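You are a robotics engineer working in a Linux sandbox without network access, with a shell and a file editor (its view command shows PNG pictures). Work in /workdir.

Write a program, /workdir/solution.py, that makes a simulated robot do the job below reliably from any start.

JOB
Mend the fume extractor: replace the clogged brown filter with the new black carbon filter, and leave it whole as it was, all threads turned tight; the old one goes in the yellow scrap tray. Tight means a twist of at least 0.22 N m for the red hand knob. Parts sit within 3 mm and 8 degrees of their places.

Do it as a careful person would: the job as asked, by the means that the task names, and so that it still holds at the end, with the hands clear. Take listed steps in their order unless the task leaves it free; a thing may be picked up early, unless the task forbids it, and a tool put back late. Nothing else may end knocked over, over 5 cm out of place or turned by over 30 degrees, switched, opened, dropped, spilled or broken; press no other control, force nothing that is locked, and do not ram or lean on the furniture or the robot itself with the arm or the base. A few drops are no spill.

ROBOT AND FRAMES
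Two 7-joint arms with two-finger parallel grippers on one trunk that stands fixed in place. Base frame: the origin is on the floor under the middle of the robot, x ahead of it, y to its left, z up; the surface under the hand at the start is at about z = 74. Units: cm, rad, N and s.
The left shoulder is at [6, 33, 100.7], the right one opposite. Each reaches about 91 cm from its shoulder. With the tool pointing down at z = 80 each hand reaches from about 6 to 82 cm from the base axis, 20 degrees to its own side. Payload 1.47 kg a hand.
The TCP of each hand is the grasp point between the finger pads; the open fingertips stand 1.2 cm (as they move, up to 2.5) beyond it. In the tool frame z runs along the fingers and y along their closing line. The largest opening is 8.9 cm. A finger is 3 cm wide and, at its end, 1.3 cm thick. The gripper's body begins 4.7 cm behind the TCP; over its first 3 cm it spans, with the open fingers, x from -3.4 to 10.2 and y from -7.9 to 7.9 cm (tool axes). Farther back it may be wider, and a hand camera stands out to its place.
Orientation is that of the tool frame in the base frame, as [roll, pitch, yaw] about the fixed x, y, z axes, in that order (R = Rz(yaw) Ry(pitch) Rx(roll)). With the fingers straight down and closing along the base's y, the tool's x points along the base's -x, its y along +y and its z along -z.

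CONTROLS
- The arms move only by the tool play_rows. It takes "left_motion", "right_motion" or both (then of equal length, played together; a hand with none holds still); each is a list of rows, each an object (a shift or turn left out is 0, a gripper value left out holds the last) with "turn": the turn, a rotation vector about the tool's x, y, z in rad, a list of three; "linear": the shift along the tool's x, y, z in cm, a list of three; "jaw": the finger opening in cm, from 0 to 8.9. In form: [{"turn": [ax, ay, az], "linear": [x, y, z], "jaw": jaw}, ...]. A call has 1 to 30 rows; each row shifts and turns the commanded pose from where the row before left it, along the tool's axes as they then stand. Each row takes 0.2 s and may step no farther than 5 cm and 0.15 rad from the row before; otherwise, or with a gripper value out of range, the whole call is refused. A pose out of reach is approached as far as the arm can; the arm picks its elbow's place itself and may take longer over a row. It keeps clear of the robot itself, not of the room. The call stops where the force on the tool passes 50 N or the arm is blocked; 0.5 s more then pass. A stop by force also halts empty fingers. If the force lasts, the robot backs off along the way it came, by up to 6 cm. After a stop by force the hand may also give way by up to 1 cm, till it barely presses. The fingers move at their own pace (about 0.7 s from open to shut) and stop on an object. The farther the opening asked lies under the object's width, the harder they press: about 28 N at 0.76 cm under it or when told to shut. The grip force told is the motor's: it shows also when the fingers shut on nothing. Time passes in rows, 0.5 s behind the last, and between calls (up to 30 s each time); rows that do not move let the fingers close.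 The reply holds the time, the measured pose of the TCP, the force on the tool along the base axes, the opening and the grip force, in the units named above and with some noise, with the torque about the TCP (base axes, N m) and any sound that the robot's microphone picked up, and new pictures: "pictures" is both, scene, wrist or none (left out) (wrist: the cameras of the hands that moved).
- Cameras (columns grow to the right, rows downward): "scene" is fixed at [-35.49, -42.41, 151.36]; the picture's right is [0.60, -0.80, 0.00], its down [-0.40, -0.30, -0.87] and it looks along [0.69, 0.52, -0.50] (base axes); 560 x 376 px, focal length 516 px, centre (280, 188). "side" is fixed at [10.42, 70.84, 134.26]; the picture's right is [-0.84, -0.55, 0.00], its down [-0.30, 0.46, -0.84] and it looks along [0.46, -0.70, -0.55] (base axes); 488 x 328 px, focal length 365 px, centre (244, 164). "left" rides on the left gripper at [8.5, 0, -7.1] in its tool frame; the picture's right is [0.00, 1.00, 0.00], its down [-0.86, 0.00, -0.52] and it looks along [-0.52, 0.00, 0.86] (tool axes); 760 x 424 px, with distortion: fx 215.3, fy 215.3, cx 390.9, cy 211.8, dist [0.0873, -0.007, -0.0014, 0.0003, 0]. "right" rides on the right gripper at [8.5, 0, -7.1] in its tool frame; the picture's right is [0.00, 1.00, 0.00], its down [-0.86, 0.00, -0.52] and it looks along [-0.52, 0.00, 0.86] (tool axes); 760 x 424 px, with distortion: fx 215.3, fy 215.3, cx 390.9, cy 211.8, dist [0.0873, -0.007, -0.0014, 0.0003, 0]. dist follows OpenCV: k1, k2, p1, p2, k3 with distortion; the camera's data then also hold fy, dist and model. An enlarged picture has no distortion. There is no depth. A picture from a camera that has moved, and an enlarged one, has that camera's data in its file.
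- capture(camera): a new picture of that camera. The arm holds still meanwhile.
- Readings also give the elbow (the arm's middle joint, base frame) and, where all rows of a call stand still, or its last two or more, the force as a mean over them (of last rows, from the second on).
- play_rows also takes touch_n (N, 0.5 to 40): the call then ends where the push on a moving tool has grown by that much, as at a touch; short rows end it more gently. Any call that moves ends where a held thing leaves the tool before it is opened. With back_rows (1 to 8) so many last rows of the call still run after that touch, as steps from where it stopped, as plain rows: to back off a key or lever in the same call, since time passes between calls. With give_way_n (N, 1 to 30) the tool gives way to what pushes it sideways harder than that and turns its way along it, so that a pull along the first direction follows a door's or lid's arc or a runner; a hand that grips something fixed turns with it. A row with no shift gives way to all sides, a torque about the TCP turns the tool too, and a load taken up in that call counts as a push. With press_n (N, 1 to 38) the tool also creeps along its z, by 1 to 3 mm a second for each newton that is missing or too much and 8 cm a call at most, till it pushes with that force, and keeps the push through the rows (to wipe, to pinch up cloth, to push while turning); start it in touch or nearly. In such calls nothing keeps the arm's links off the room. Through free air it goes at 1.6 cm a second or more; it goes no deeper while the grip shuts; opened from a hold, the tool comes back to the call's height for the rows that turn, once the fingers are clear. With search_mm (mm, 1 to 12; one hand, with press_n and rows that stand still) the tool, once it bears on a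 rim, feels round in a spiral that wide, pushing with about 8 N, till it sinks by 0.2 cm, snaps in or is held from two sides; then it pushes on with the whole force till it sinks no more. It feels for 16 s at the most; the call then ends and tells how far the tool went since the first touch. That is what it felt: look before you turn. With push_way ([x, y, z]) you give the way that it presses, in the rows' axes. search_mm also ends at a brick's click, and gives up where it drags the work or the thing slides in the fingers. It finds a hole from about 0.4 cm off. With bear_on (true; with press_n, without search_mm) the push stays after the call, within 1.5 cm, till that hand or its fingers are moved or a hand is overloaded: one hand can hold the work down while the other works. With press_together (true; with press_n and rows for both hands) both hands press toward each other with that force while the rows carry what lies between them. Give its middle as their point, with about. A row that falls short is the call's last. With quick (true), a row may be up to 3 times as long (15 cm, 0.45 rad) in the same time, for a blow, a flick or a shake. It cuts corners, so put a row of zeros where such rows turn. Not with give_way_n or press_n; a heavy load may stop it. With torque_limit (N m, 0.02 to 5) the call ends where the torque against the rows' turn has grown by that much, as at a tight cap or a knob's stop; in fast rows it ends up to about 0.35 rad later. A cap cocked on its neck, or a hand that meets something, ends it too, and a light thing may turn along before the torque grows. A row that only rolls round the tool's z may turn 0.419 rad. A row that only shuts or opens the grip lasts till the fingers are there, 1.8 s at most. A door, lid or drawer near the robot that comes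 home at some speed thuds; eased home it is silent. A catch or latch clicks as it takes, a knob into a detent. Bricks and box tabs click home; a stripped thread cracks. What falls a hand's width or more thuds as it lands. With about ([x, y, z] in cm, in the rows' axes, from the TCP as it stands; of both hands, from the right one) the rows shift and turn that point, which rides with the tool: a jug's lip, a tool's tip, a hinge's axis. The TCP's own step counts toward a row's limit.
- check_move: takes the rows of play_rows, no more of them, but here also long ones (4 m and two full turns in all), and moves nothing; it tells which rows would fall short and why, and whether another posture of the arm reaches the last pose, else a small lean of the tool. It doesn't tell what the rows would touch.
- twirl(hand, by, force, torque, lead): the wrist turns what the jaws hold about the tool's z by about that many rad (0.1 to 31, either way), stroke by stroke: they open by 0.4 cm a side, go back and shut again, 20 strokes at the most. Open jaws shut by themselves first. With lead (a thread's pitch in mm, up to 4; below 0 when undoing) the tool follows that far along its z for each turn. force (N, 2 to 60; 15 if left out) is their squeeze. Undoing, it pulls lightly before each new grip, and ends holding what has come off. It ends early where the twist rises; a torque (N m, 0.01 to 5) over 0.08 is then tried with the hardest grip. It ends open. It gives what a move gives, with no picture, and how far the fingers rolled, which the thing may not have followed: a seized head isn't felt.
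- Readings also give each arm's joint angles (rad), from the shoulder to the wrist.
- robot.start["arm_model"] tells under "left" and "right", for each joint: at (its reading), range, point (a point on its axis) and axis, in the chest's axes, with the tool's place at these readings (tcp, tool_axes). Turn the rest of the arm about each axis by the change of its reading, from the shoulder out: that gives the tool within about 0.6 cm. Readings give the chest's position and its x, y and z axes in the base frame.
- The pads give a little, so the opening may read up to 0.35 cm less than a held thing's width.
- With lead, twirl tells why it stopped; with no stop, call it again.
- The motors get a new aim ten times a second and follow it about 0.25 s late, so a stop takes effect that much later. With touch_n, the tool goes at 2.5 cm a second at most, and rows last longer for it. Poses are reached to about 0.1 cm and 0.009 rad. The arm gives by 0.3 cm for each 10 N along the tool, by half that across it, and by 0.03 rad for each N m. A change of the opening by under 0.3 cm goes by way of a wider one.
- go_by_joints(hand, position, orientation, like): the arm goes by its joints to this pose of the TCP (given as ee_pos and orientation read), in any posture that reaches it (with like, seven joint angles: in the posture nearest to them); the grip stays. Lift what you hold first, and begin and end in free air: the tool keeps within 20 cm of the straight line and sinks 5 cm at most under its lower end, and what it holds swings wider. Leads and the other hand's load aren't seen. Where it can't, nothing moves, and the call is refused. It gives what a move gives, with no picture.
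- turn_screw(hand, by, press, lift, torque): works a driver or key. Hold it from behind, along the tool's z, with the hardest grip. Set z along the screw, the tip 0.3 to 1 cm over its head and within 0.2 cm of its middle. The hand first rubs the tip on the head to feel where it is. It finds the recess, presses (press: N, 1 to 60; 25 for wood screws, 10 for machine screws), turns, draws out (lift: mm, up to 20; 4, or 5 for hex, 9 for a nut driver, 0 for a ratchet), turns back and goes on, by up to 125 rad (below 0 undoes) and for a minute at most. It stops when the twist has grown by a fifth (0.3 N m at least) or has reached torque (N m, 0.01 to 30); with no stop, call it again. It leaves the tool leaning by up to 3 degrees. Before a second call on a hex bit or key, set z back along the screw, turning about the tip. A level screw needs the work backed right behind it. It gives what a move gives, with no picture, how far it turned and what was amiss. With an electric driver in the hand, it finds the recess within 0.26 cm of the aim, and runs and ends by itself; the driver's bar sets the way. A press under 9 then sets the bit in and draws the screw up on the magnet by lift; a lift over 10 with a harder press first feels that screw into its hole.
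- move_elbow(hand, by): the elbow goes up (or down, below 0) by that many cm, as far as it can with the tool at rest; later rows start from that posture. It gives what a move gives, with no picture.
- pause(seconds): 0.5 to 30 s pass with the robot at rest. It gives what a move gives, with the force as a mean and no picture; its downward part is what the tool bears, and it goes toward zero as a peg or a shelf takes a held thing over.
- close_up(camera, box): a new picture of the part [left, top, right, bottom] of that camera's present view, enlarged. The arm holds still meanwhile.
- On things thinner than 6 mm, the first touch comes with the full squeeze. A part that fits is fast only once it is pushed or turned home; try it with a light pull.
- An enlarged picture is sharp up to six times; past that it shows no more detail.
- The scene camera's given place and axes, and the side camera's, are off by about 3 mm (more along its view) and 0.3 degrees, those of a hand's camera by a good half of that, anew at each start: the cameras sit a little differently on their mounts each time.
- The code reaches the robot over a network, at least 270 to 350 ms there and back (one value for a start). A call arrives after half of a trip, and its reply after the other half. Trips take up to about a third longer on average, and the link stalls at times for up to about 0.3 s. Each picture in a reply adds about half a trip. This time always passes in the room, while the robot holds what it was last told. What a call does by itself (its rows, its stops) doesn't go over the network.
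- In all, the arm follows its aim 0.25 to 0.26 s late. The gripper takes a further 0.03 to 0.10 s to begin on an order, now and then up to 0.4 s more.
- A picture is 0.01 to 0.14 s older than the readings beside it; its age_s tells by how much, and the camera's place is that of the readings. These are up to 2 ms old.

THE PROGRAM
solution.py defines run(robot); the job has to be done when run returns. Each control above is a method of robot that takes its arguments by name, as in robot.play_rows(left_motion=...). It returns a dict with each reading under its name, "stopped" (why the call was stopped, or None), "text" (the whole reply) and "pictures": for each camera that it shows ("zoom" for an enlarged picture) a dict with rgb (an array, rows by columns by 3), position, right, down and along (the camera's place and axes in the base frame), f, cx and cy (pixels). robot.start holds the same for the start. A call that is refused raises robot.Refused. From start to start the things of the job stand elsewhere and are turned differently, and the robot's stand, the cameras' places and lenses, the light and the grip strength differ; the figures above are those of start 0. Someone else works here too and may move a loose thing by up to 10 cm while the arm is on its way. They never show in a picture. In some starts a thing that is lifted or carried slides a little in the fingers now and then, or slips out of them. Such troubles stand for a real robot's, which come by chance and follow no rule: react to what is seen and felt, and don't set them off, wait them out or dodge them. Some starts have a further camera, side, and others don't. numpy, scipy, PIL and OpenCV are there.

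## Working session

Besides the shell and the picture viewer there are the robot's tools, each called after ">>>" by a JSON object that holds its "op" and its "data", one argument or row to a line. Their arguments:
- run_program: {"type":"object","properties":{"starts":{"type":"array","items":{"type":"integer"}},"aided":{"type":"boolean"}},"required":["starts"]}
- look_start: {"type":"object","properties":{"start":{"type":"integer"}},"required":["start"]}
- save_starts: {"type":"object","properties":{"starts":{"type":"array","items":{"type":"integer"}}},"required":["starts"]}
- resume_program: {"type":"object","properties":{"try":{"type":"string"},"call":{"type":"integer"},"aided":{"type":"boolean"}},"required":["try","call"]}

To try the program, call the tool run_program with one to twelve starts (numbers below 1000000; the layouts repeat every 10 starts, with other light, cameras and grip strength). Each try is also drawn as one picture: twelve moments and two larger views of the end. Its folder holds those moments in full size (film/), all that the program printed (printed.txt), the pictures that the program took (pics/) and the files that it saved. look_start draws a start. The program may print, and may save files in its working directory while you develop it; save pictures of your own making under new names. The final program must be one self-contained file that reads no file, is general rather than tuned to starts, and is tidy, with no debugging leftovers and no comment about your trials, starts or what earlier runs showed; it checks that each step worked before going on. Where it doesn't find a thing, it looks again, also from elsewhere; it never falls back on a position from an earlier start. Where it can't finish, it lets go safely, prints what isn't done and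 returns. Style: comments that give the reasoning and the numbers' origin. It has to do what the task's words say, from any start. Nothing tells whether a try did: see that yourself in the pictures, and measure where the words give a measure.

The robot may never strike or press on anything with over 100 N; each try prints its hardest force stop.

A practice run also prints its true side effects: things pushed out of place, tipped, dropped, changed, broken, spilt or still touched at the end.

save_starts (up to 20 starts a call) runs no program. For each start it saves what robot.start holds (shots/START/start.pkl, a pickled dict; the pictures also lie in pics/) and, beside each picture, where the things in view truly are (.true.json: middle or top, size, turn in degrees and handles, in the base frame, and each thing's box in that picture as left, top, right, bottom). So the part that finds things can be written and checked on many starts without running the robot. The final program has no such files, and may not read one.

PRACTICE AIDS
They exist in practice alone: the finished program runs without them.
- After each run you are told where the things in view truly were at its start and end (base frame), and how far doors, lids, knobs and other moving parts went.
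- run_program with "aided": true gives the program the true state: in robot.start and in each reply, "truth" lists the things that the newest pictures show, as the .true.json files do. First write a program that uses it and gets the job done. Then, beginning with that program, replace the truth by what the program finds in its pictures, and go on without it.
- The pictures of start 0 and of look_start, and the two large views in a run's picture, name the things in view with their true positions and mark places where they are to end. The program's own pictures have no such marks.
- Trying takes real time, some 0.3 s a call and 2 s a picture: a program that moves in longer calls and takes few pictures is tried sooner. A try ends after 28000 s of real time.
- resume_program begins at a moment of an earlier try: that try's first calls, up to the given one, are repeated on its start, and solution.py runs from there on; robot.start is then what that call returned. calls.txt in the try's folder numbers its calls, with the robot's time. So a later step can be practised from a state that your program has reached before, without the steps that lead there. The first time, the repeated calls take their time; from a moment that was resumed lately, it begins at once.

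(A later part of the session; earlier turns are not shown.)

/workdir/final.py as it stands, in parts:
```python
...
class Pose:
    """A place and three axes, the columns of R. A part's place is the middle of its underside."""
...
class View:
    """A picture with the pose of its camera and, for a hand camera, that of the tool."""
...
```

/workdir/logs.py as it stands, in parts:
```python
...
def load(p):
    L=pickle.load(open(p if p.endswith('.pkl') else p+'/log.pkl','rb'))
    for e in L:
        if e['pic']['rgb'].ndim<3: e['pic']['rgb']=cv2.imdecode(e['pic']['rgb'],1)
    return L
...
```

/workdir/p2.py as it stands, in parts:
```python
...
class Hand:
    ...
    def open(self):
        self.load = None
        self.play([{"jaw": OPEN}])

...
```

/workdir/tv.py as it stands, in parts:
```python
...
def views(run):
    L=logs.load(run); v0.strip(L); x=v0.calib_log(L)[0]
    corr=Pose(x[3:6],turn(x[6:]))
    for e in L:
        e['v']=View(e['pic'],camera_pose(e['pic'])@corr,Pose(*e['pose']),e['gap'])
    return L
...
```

```bash
cd /workdir && sed -n 420,900p p2.py; cat build.sh dev.py drop.py cfg.py
```

```text
        if fit.quality < SURE:
            raise Setback(f"the {part.name} cannot be made out in the fingers")
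        self.held = view.tool.inverse() @ fit.pose.spun_like(expected)

    # ---- moving

    def travel(self, target):
        """Up, across and down, so that the hand and its load pass over everything."""
        hand = self.hand
        if length(hand.pose.p - target.p) > 3 or np.trace(hand.pose.R.T @ target.R) < 2.9:
            z = self.table + TRAVEL
            if hand.load is not None:  # a disc that is turned level on the way swings its rim down
                z = (self.table + STUD_TOP + 1.5 + length(self.held.p)
                     + hand.load.radius * np.sin((hand.pose @ self.held).tilt))
            hand.rise(z)
            hand.go(Pose(at(target.p, max(z, target.p[2])), target.R))
        if length(hand.pose.p - target.p) > 0.3 or np.trace(hand.pose.R.T @ target.R) < 2.999:
            hand.go(target, 2.5)

    def clearance(self, tool, part):
        """The least room between the gripper at this pose and all that is known, but for the part."""
        points = tool.point(gripper_points())
        height = points[:, 2] - self.table

        def from_square(square):
            return np.abs(square.inverse().point(points)[:, :2]).max(1)

        def from_axis(place):
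            return length((points - place)[:, :2])

        room = [height + 1.0,  # the fingertips are meant to come close to the table
                np.maximum(from_square(self.stud) - HOUSING, height - HOUSING),
                np.maximum(from_axis(self.stud.p) - 0.5, height - STUD_TOP),
                np.maximum(np.abs(from_square(self.tray) - TRAY_HALF) - 0.3, height - TRAY_RIM)]
        room += [np.maximum(from_axis(pose.p) - other.radius, points[:, 2] - pose.p[2] - other.height)
                 for other, pose in self.known.items() if other is not part]
        return np.min(room)

    def roomiest(self, tools, part):
        """Of these tool poses, given in order of liking, the first in reach among those with most room."""
        cramp = [round(max(1.2 - self.clearance(tool, part), 0) / 0.3) for tool in tools]
        return next((tools[i] for i in np.argsort(cramp, kind="stable") if self.hand.reaches(tools[i])), None)

    def on_stud(self, part, pose):
        return (length((pose.point(UP * part.height / 2) - self.stud.p)[:2]) < 0.6 and pose.tilt < 0.3
                and HOUSING - 1 < pose.p[2] - self.table < STUD_TOP + 0.2)

    def grasp(self, part, pose):
        """A tool pose with the fingers along the part's axis, round its hub; None if out of reach."""
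        axis = pose.axis if pose.tilt > 0.07 else UP
        place = pose.point(UP * part.height) + axis * (TIP - part.depth)
        if self.on_stud(part, pose):
            return Pose(at(self.stud.p, place[2]), self.hand.downward())
        if part is KNOB and pose.tilt > 0.2:
            return self.roomiest(self.righting_grasps(pose), part)
        return self.roomiest([Pose(place, lean(axis) @ self.hand.downward(yaw)) for yaw in YAWS], part)

    def righting_grasps(self, pose):
        """Grips across a knob that has tumbled; first those from which pitching the hand rights it most."""
        heading = self.hand.sign * np.arctan2(pose.axis[1], pose.axis[0]) - 0.3
        yaws = YAWS if pose.tilt > np.pi - 0.2 else (heading, heading + np.pi)
        tools = []
        for yaw in yaws:
            for pitch in (0.0, 0.3, -0.3, 0.6, -0.6, -0.95):
                R = self.hand.downward(yaw, pitch)
                # The knob well between the pads, but their lower corner 0.25 over what it lies on.
                place = KNOB.middle(pose) - R[:, 2] * 1.7
                place[2] = max(place[2], KNOB.lowest(pose) + 0.25 + TIP * np.cos(pitch) + 1.5 * abs(np.sin(pitch)))
                wanted = upright_pitch(pose.axis @ R)
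                tools.append((round(abs(wanted - np.clip(wanted, *PITCH)) / 0.15), Pose(place, R)))
        return [tool for _, tool in sorted(tools, key=lambda entry: entry[0])]

    def pick(self, part, pose):
        """Go down round the part, look once more, grip it and lift it."""
        hand = self.hand
        grasp = self.grasp(part, pose)
        if grasp is None:
            raise Setback(f"the {part.name} lies out of reach")
        self.travel(grasp.shifted(-grasp.axis * 4.5))
        hand.settle(grasp.shifted(-grasp.axis * 2.5), 0.15)
        if hand.feel(grasp, 6.0, 0.5) and length(hand.pose.p - grasp.p) > 0.35:
            raise Setback(f"the fingers touched something on their way to the {part.name}")
        fit = track(hand.look(part.middle(pose), 5.5), part, pose)
        moved = part.middle(fit.pose) - part.middle(pose)
        if fit.quality < SURE or length(moved) > 0.7:
            raise Setback(f"the {part.name} is no longer where it was seen")
        stacked = self.on_stud(part, pose)
        if not hand.reply["stopped"]:
            hand.settle(grasp if stacked else grasp.shifted(moved), 0.07)
        hand.shut(part)
        if stacked and part is KNOB:
            self.unscrew()
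            self.held = Pose(UP * (TIP - part.depth + part.height), hand.downward())
        else:
            self.held = hand.pose.inverse() @ pose.shifted(moved)
        # Straight up and slowly, until it is off the stud or free of what it leant on.
        lift = max(self.table + STUD_TOP + 0.7 - pose.p[2], 2.0) if stacked else 2.0
        hand.go(hand.pose.shifted(UP * lift), 1.0)

    def unscrew(self):
        """The stud has a thread of 1 mm pitch; the knob comes off after six turns, or three calls."""
        self.tight = False
        for _ in range(8):
            self.hand.twirl(by=-31, lead=-1.0)
            if self.hand.holds(KNOB):
                self.hand.load = KNOB
                return
            if self.hand.reading("finger_gap") < KNOB.width - 0.5:
                raise Setback("the knob left the fingers as it came off")
        raise Unfinished("the knob does not come off")

    def set_down(self, spot):
        """Lay the part in the fingers on a spot; False, with it still held, if something is in the way."""
        hand, part = self.hand, self.hand.load
        pitch = upright_pitch(self.held.axis)
        if abs(pitch - np.clip(pitch, *PITCH)) > 0.45:  # too far for one go: onto its side for now
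            pitch -= np.sign(pitch) * np.pi / 2
        tools = []
        for yaw in YAWS:
            tool = Pose(np.zeros(3), hand.downward(yaw, np.clip(pitch, *PITCH)))
            lying = tool @ self.held
            tools.append(tool.shifted(spot - at(part.middle(lying), part.lowest(lying))))
        tool = self.roomiest(tools, part)
        if tool is None:
            return False
        self.travel(tool.shifted(UP * (TRAY_RIM + 1.5)))
        touched = hand.feel(tool.shifted(-UP * 1.5), 3.0, 0.4)
        if not touched or hand.pose.p[2] > tool.p[2] + 1.0:
            self.check_grip()
            if not touched or part.lowest(hand.pose @ self.held) > spot[2] + 1.0:
                hand.go(hand.pose.shifted(UP * 2), 1.0)
                return False
        self.release()
        return True

    def release(self):
        hand = self.hand
        self.known[hand.load] = hand.pose @ self.held
        hand.open()
        hand.go(hand.pose.shifted(-hand.pose.axis * 4.5), 1.5)

    def park(self):
        part = self.hand.load
        self.check_grip()
        for spot in islice(self.free_spots(part), 4):
            if self.set_down(spot):
                return
        raise Unfinished(f"there is no free place for the {part.name}")

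    def scrap(self):
        self.check_grip()
        if not self.set_down(self.tray.p + UP * TRAY_FLOOR):
            raise Setback("the tray is not where it was seen")

    def fit(self):
        """Thread the part in the fingers on the stud, and let go once it is down."""
        hand, part = self.hand, self.hand.load
        over = Pose(self.stud.p + UP * (STUD_TOP + 0.7))
        for attempt in range(4):
            self.check_grip()
            if abs(upright_pitch(self.held.axis)) > 0.35:  # lay it down, to take it again straight
                self.park()
                return
            if part is GUARD:  # its spokes as they were; failing that, a sixth of a turn on
                axes = [turn(UP * (self.guard_spin + k * SIXTH)) @ self.held.R.T for k in (0, 1, -1, 2, -2)]
            else:
                axes = [lean((hand.downward() @ self.held.R)[:, 2]).T @ hand.downward()]
            R = next((R for R in axes if hand.reaches(Pose(over.p - R @ self.held.p, R))), axes[0])
            self.travel(Pose(over.p - R @ self.held.p + UP * 0.5, R))
            self.check_grip()
            R = lean((R @ self.held.R)[:, 2]).T @ R
            tool = Pose(over.p - R @ self.held.p, R)
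            hand.settle(tool)
            hand.feel(tool.shifted(-UP * 1.7), 3.0, 0.2)
            self.check_grip()
            if attempt > 0 and self.stuck():  # the bore's edge is on the stud: feel round for the hole
                hand.play([{}] * 3, press_n=5, search_mm=4)
                self.check_grip()
            if not self.stuck():
                if part is not KNOB:  # the bore rubs on the stud with a few N on the way down
                    hand.feel(tool.shifted(UP * (part.seat - STUD_TOP - 0.8)), 9.0)
                self.release()
                if part is not KNOB:
                    self.known[part] = Pose(self.seat(part).p, self.known[part].R)
                return
            hand.go(hand.pose.shifted(UP * 1.0), 0.5)
        raise Setback(f"the {part.name} does not go on the stud")

    def stuck(self):
        return (self.hand.pose @ self.held).p[2] > self.table + STUD_TOP - 0.2

    def tighten(self, pose):
        """Turn the knob, which sits on the stud, until the twist rises."""
        hand = self.hand
        for _ in range(8):
            grasp = self.grasp(KNOB, pose)
            self.travel(Pose(grasp.p, hand.pose.R) if length(hand.pose.p - grasp.p) < 1.5 else grasp)
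            hand.settle(Pose(grasp.p, hand.pose.R))
            ended = hand.twirl(by=31, lead=1.0, torque=TORQUE)
            pose = track(hand.look(pose.p, 5.5), KNOB, Pose(hand.pose.point(UP * (TIP - KNOB.depth + KNOB.height)))).pose
            if "torque" in ended or not self.on_stud(KNOB, pose):
                self.tight = "torque" in ended
                self.known[KNOB] = pose
                hand.go(hand.pose.shifted(UP * 4.5), 1.5)
                return
        raise Setback("the knob turns without getting tight")

    def let_go(self):
        """After a setback: lay down what is still held, and draw the open hand up."""
        hand = self.hand
        if hand.load is not None:
            hand.rise(hand.pose.p[2] + 1.0)
            for spot in islice(self.free_spots(hand.load), 4):
                if self.set_down(spot):
                    break
        if hand.load is not None:
            hand.feel(Pose(at(hand.pose.p, self.table + TIP), hand.pose.R))
            self.release()
        hand.open()
        hand.rise(self.table + TRAVEL)

    # ---- the steps

    def is_parked(self, part, pose):
        """Lying on the table, clear of the extractor, the tray and the other parts."""
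        others = all(length((pose.p - there.p)[:2]) > part.radius + other.radius
                     for other, there in self.known.items() if other is not part)
        return (others and pose.tilt < 0.15 and abs(pose.p[2] - self.table) < 0.8
                and np.abs(self.tray.inverse().point(pose.p)[:2]).max() > TRAY_HALF)

    def is_scrapped(self, part, pose):
        inside = np.abs(self.tray.inverse().point(pose.p)[:2]).max() < TRAY_HALF - part.radius + 0.7
        return inside and pose.tilt < 0.1 and pose.p[2] < self.table + TRAY_FLOOR + 0.8

    def is_seated(self, part, pose):
        """Within the 3 mm and 8 degrees that the job allows, less what the camera may be out by."""
        turned = part is GUARD and abs(wrap(pose.spin - self.guard_spin, SIXTH)) > np.radians(4)
        return (self.on_stud(part, pose) and abs(pose.p[2] - self.table - part.seat) < 0.28
                and pose.tilt < np.radians(6) and not turned and (part is not KNOB or self.tight))

    def bring(self, part, in_place, put):
        """Look for the part and move it, until a look shows it in place."""
        trouble, handled = "it does not stay in place", True
        for _ in range(TRIES):
            try:
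                if handled:
                    self.survey()
                    handled = False
                pose = self.find(part)
                if in_place(part, pose):
                    return
                if put == self.fit and part is KNOB and self.on_stud(part, pose) and not self.tight:
                    self.tighten(pose)
                else:
                    self.pick(part, pose)
                    put()
            except Setback as setback:
                trouble, handled = str(setback), True
                print(f"Trying again: {trouble}.")
                self.let_go()
        raise Unfinished(trouble)

    def find_spare(self):
        """Nothing is taken apart before the new filter has been seen."""
        self.survey()
        self.find(NEW)

    def steps(self):
        return [("finding the extractor", self.find_extractor),
                ("finding the black filter", self.find_spare),
                ("taking off the knob", lambda: self.bring(KNOB, self.is_parked, self.park)),
                ("taking off the guard", lambda: self.bring(GUARD, self.is_parked, self.park)),
                ("putting the brown filter in the tray", lambda: self.bring(OLD, self.is_scrapped, self.scrap)),
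                ("fitting the black filter", lambda: self.bring(NEW, self.is_seated, self.fit)),
                ("fitting the guard", lambda: self.bring(GUARD, self.is_seated, self.fit)),
                ("tightening the knob", lambda: self.bring(KNOB, self.is_seated, self.fit)),
                ("clearing the hand", self.to_lookout)]


def run(robot):
    job = Job(robot)
    steps = job.steps()
    for index, (_, step) in enumerate(steps):
        try:
            step()
        except (Setback, Unfinished, robot.Refused) as reason:
            print(f"Stopped: {reason}. Not done: {', '.join(name for name, _ in steps[index:])}.")
            try:
                if job.hand is not None:
                    job.let_go()
            except (Setback, robot.Refused) as hindrance:
                print(f"The hand could not be drawn back: {hindrance}.")
            return
    print("Done: the black filter is in, the knob is tight and the brown filter lies in the tray.")
#!/bin/sh
# build.sh [extra files...]
cd /workdir; cat p1.py p2.py > final.py; cat final.py "$@" > solution.py; python3 -m py_compile solution.py


# ---- dev harness
import sys as _sys, pickle as _pk, time as _time, traceback as _tb
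_run = run
_NM = {KNOB: 'red hand knob', GUARD: 'wire guard', OLD: 'clogged brown filter', NEW: 'black carbon filter'}
class _Proxy:
    def __init__(s, r):
        s.r = r; s.start = r.start; s.Refused = r.Refused; s.T = {}; s.upd(r.start); s.n = 0; s.clock = 0; s.hook = None
    def upd(s, r):
        for t in r.get('truth', []) or []: s.T[t['name']] = t
    def __getattr__(s, name):
        def call(**k):
            if s.hook: k = s.hook(name, k) or k
            r = getattr(s.r, name)(**k); s.upd(r); s.n += 1; s.clock = r.get('clock', s.clock)
            h = k.get('hand') or ('left' if 'left_motion' in k else 'right')
            if name in ('capture', 'close_up'): return r
            if name == 'check_move':
                if 'every row is in reach' not in r['text']: print('      check', r['text'][:200].replace('\n', ' '))
                return r
            if name != 'play_rows' or r['stopped'] or 'touch_n' in k or 'press_n' in k or 'jaw' in k[h + '_motion'][0]:
                print(f"   {s.n} {s.clock:6.1f} {name[:5]}", r[h + '_ee_pos'], 'F', r[h + '_ft_force'], 'gap', r[h + '_finger_gap'], 'j', np.round(r[h + '_joint angles'], 1).tolist(), (r['stopped'] or '')[:110])
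            return r
        return call
_LOG = []
def _fmt(part, pose):
    if pose is None: return 'None'
    out = f"{np.round(pose.point(UP * part.height / 2), 2)} tilt {np.degrees(pose.tilt):.1f} spin {np.degrees(pose.spin):.0f}"
    t = _P.T.get(_NM[part])
    if t: out += f"  TRUE {t['centre']} {t['tilt']} {t['yaw']}"
    return out
def _wrap(cls, name, show=None):
    f = getattr(cls, name)
    def g(self, *a, **k):
        if show is None: print(f"{_P.n} {_P.clock:6.1f} {name}", *[x.name for x in a if isinstance(x, Part)])
        r = f(self, *a, **k)
        if show is not None: print(f"{_P.n} {_P.clock:6.1f} {name}", show(self, a, r))
        return r
    setattr(cls, name, g)
for _n in ('bring', 'pick', 'park', 'scrap', 'fit', 'tighten', 'let_go', 'unscrew'): _wrap(Job, _n)
_wrap(Job, 'see', lambda s, a, r: a[0].name + ' ' + _fmt(a[0], r))
_wrap(Job, 'scan', lambda s, a, r: a[1].name + ' ' + ' | '.join(f'{x.quality:.2f} ' + _fmt(a[1], x.pose) for x in r))
_wrap(Job, 'check_grip', lambda s, a, r: f"held {np.round(s.held.p, 2)} " + _fmt(s.hand.load, s.hand.pose @ s.held))
_wrap(Job, 'survey', lambda s, a, r: f"tray {np.round(s.tray.p, 2)} {np.degrees(s.tray.spin):.0f} " + str(_P.T.get('yellow scrap tray', {}).get('centre')))
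_wrap(Job, 'calibrate', lambda s, a, r: f"stud {np.round(s.stud.p, 3)} {np.degrees(s.stud.spin):.0f} guard {np.degrees(s.guard_spin):.1f} mount {np.round(s.hand.mount.p - MOUNT.p, 2)} {s.hand.side}")
_wrap(Job, 'set_down', lambda s, a, r: f"{a[0]} {r}")
_look = Hand.look
def _look2(self, *a):
    v = _look(self, *a)
    _LOG.append(dict(n=_P.n, by=_sys._getframe(1).f_code.co_name, jpg=cv2.imencode('.png', v.rgb.astype(np.uint8))[1], cam=(v.camera.p, v.camera.R), tool=(v.tool.p, v.tool.R), gap=v.gap, f=v.focal, c=v.centre, dist=v.dist, T=dict(_P.T)))
    return v
Hand.look = _look2
class _Tee:
    def __init__(s, out): s.f = open('trace.txt', 'w'); s.out = out
    def write(s, t):
        s.f.write(t)
        if t.startswith(('Trying', 'Stopped', 'Done', 'The hand', 'EXC', '!')): s.out.write(t[:150] + '\n')
    def flush(s): s.f.flush()
def run(robot):
    global _P
    _P = _Proxy(robot); out = _sys.stdout; _sys.stdout = _Tee(out)
    try: globals().get('_experiment', _run)(_P)
    except Exception as e: print('EXC ' + repr(e)); print(_tb.format_exc())
    finally:
        _sys.stdout.flush(); _sys.stdout = out; _pk.dump(_LOG, open('views.pkl', 'wb'))


# ---- staged drops (practice only)
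def _experiment(P):
    seed = int(abs(P.start['left_ee_pos'][0] * 1000 + P.start['right_ee_pos'][1] * 100)); rng = np.random.default_rng(seed)
    st = dict(left=0, at=None, job=None)
    _bring = Job.bring
    def bring(self, part, *a):
        st['job'] = self; st['left'] = _DROPS(part, a[1] == self.fit, rng); st['at'] = None
        return _bring(self, part, *a)
    Job.bring = bring
    def hook(name, k):
        job = st['job']
        if name != 'play_rows' or job is None: return
        part = job.hand.load
        if part is None: st['at'] = None; return
        if st['left'] <= 0 or abs(upright_pitch(job.held.axis)) > 0.4: return
        if st['at'] is None: st['at'] = rng.uniform(2, 27)
        rows = k[job.hand.side + '_motion']
        for i, row in enumerate(rows):
            st['at'] -= length(np.array(row.get('linear', [0, 0, 0.])))
            if st['at'] < 0:
                st['left'] -= 1; st['at'] = None
                rows = [dict(r) for r in rows[:i + 3]] + [{}]; rows[i]['jaw'] = part.width + 1.0
                print('! drop', part.name, np.round(job.hand.pose.p - job.stud.p, 0), 'row', i)
                return {job.hand.side + '_motion': rows}
    P.hook = hook
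    _run(P)
def _DROPS(part, fitting, rng): return 1
```

```bash
cd /workdir && python3 - <<'E'
import json,glob
for s in range(10):
    T={}
    for f in glob.glob(f'shots/{s}/pics/*.true.json'):
        d=json.load(open(f))
        d=d if isinstance(d,list) else d.get('things',d)
        for t in d: T[t['name']]=t
    if s==0:
        for k,t in T.items(): print(k,{a:b for a,b in t.items() if a not in('name','box')})
    k=T['red hand knob']['centre']
    out=f"{s} stud {k[0]:.1f},{k[1]:.1f} "
    for n,t in T.items():
        if 'leaf' in n or 'black' in n or 'sheet' in n or 'card' in n:
            c=t.get('centre') or t.get('top')
            out+=f" | {n[:8]} {c[0]-k[0]:.1f},{c[1]-k[1]:.1f},{c[2]:.1f} yaw {t.get('yaw')}"
    print(out)
E
ls runs | tail -20
```

```text
black carbon filter {'centre': [47.7, -1.9, 75.3], 'size': [11.0, 11.0, 2.6], 'yaw': 130.0, 'tilt': 0, 'foot_top_z': [74.0, 76.6]}
wire guard {'centre': [60.5, 11.0, 83.0], 'size': [11.3, 11.1, 2.9], 'yaw': -90.0, 'tilt': 0, 'foot_top_z': [81.5, 84.5]}
red hand knob {'centre': [60.5, 11.0, 85.5], 'size': [3.6, 3.6, 2.0], 'yaw': -90.0, 'tilt': 0, 'foot_top_z': [84.5, 86.5]}
clogged brown filter {'centre': [60.5, 11.0, 81.9], 'size': [11.0, 11.0, 2.6], 'yaw': -90.0, 'tilt': 0, 'foot_top_z': [80.6, 83.2]}
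fume scrap {'top': [46.5, 27.5, 74.4], 'size': [15.4, 15.4], 'yaw': -90.0}
yellow scrap tray {'centre': [46.5, 27.5, 75.5], 'size': [16.0, 16.0, 3.0], 'yaw': -90.0, 'tilt': 0, 'foot_top_z': [74.0, 77.0]}
brown probe block {'centre': [39.7, -30.1, 75.2], 'size': [1.8, 3.0, 2.5], 'yaw': -83.0, 'tilt': 0, 'foot_top_z': [74.0, 76.5]}
clear press plate {'centre': [48.5, -30.0, 75.6], 'size': [23.8, 4.8, 0.8], 'yaw': -90.0, 'tilt': 0, 'foot_top_z': [75.2, 76.0]}
white end stop {'centre': [58.0, -23.0, 75.6], 'size': [2.8, 4.8, 3.2], 'yaw': -90.0, 'tilt': 0, 'foot_top_z': [74.0, 77.2]}
0 stud 60.5,11.0  | black ca -12.8,-12.9,75.3 yaw 130.0
1 stud 55.5,-4.0  | black ca -13.3,-17.0,75.3 yaw 21.0
2 stud 60.5,6.0  | black ca -16.7,-17.2,75.3 yaw 147.0
3 stud 55.5,6.0  | black ca -8.7,-13.8,75.3 yaw -49.0 | leaflet 20.6,2.0,87.3 yaw -84.0
4 stud 65.5,-4.0  | black ca -9.9,-15.8,75.3 yaw 151.0
5 stud 65.5,11.0  | black ca -12.8,-9.8,75.3 yaw 111.0
6 stud 55.5,6.0  | black ca -12.7,-8.3,75.3 yaw 72.0
7 stud 60.5,-4.0  | black ca -14.8,-5.6,75.3 yaw 133.0
8 stud 60.5,-9.0  | black ca -17.5,-11.6,75.3 yaw 82.0
9 stud 60.5,-4.0  | black ca -8.9,-18.7,75.3 yaw 94.0
007_start20
007_start21
007_start22
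007_start23
007_start24
007_start25
007_start26
007_start27
007_start28
007_start29
008_start20
008_start21
009_start20
009_start21
009_start23
009_start24
009_start26
009_start27
009_start28
009_start29
```

View /workdir/start0/pics/000_scene.png

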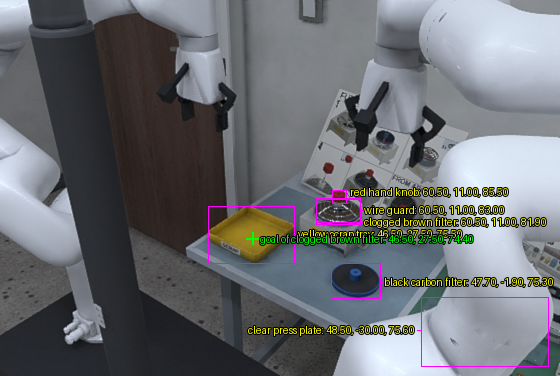

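```bash
cd /workdir && cat t8.py; cat logs.py; ls runs/009_start26
```

```text
from final import *
import tv,glob,logs,pickle
np.set_printoptions(precision=2,suppress=True,linewidth=170)
ims=[]
for run_ in sorted(glob.glob('runs/007_*')):
    L=tv.views(run_); S=np.array(L[0]['T']['red hand knob']['centre']); e=L[0]; v=e['v']; v.__class__=View
    class H: shoulder=np.array([6,33 if e['hand']=='left' else -33])
    j=Job(None); j.hand=H; j.stud=Pose(at(S,74)); j.map_mat(v); t=j.tray=j.spot_tray(v); j.known={q:j.seat(q) for q in (KNOB,GUARD,OLD)}; j.known[NEW]=Pose(at(e['T']['black carbon filter']['centre'],74))
    c=[x for x in L if x['tag']=='cal'][-1]['v']
    print(run_[-2:],None if t is None else (t.p-e['T']['yellow scrap tray']['centre'],np.degrees(t.spin)),np.degrees(Pose(0,j.housing_axes(c,at(S,80.6))).spin))
    im,pl=v.plan(j.stud.p,32,0.2); im=im.astype(np.uint8).copy()
    px=lambda p:(int((p[1]-S[1]+32)/0.2),int((p[0]-S[0]+32)/0.2))
    for p in j.free[0]: im[px(p)[1],px(p)[0]]=(0,255,0)
    for part in (KNOB,GUARD):
        sp=list(j.free_spots(part))
        for k,p in enumerate(sp[:3]): cv2.circle(im,px(p),int(part.radius/0.2),(255,0,0) if k==0 else (0,0,255),2 if k==0 else 1)
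        j.known[part]=Pose(sp[0])
    ims.append(im[::-1,::-1])
logs.mont(ims,5,1)
import pickle,cv2,numpy as np
def load(p):
    L=pickle.load(open(p if p.endswith('.pkl') else p+'/log.pkl','rb'))
    for e in L:
        if e['pic']['rgb'].ndim<3: e['pic']['rgb']=cv2.imdecode(e['pic']['rgb'],1)
    return L
def mont(ims,cols,sc=1,out='m.png',tags=None):
    ims=[cv2.resize(np.ascontiguousarray(i[...,::-1]),None,fx=sc,fy=sc,interpolation=cv2.INTER_AREA) for i in ims]
    h=max(i.shape[0] for i in ims); w=max(i.shape[1] for i in ims)
    M=np.zeros((h*((len(ims)+cols-1)//cols),w*cols,3),np.uint8)
    for k,i in enumerate(ims):
        if tags: cv2.putText(i,str(tags[k]),(3,12),0,0.45,(0,255,255),1)
        r,c=divmod(k,cols); M[r*h:r*h+i.shape[0],c*w:c*w+i.shape[1]]=i
    cv2.imwrite(out,M)
calls.txt
film
film.png
pics
printed.txt
solution.py
trace.txt
views.pkl
```

```bash
cd /workdir && cp final.py final_prev.py && python3 t8.py && cat > vw.py <<'E'
import pickle,cv2,numpy as np
from final import *
def load(run):
    L=pickle.load(open(f'runs/{run}/views.pkl','rb'))
    for e in L:
        rgb=cv2.imdecode(e['jpg'],1); e['rgb']=rgb
        v=View(dict(rgb=rgb,f=e['f'][0],fy=e['f'][1],cx=e['c'][0]+.5,cy=e['c'][1]+.5,dist=e['dist']),Pose(*e['cam']),Pose(*e['tool']),e['gap'])
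        e['v']=v
    return L
E
```

```text
20 (array([ 0.  ,  0.13, -1.5 ]), np.float64(89.99999999999999)) 1.0
21 (array([ 0.25,  0.18, -1.5 ]), np.float64(89.99999999999999)) -1.0
22 (array([ 0.25,  0.39, -1.5 ]), np.float64(0.0)) 1.0
23 (array([ 0.12,  0.12, -1.5 ]), np.float64(0.0)) 1.0
24 (array([ 0.12,  0.18, -1.5 ]), np.float64(89.99999999999999)) -1.0
25 (array([ 0.  ,  0.13, -1.5 ]), np.float64(89.99999999999999)) 1.0
26 (array([ 0.12,  0.13, -1.5 ]), np.float64(89.99999999999999)) 1.0
27 (array([ 0.12,  0.18, -1.5 ]), np.float64(89.99999999999999)) -1.0
28 (array([ 0.2 ,  0.19, -1.5 ]), np.float64(0.0)) -1.0
29 (array([ 0.17,  0.18, -1.5 ]), np.float64(0.0)) -1.0
```

View /workdir/m.png

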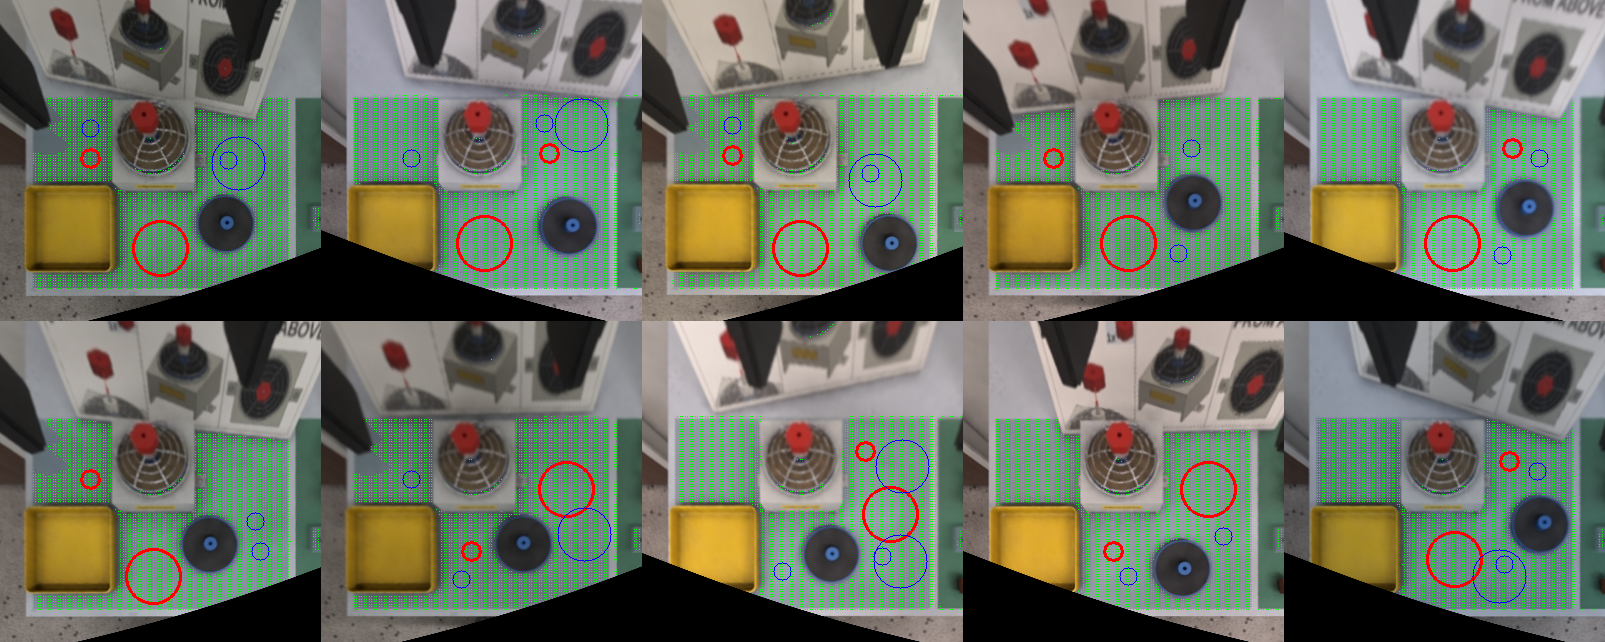

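```bash
cd /workdir && ./build.sh dev.py
```

```text
(no output)
```

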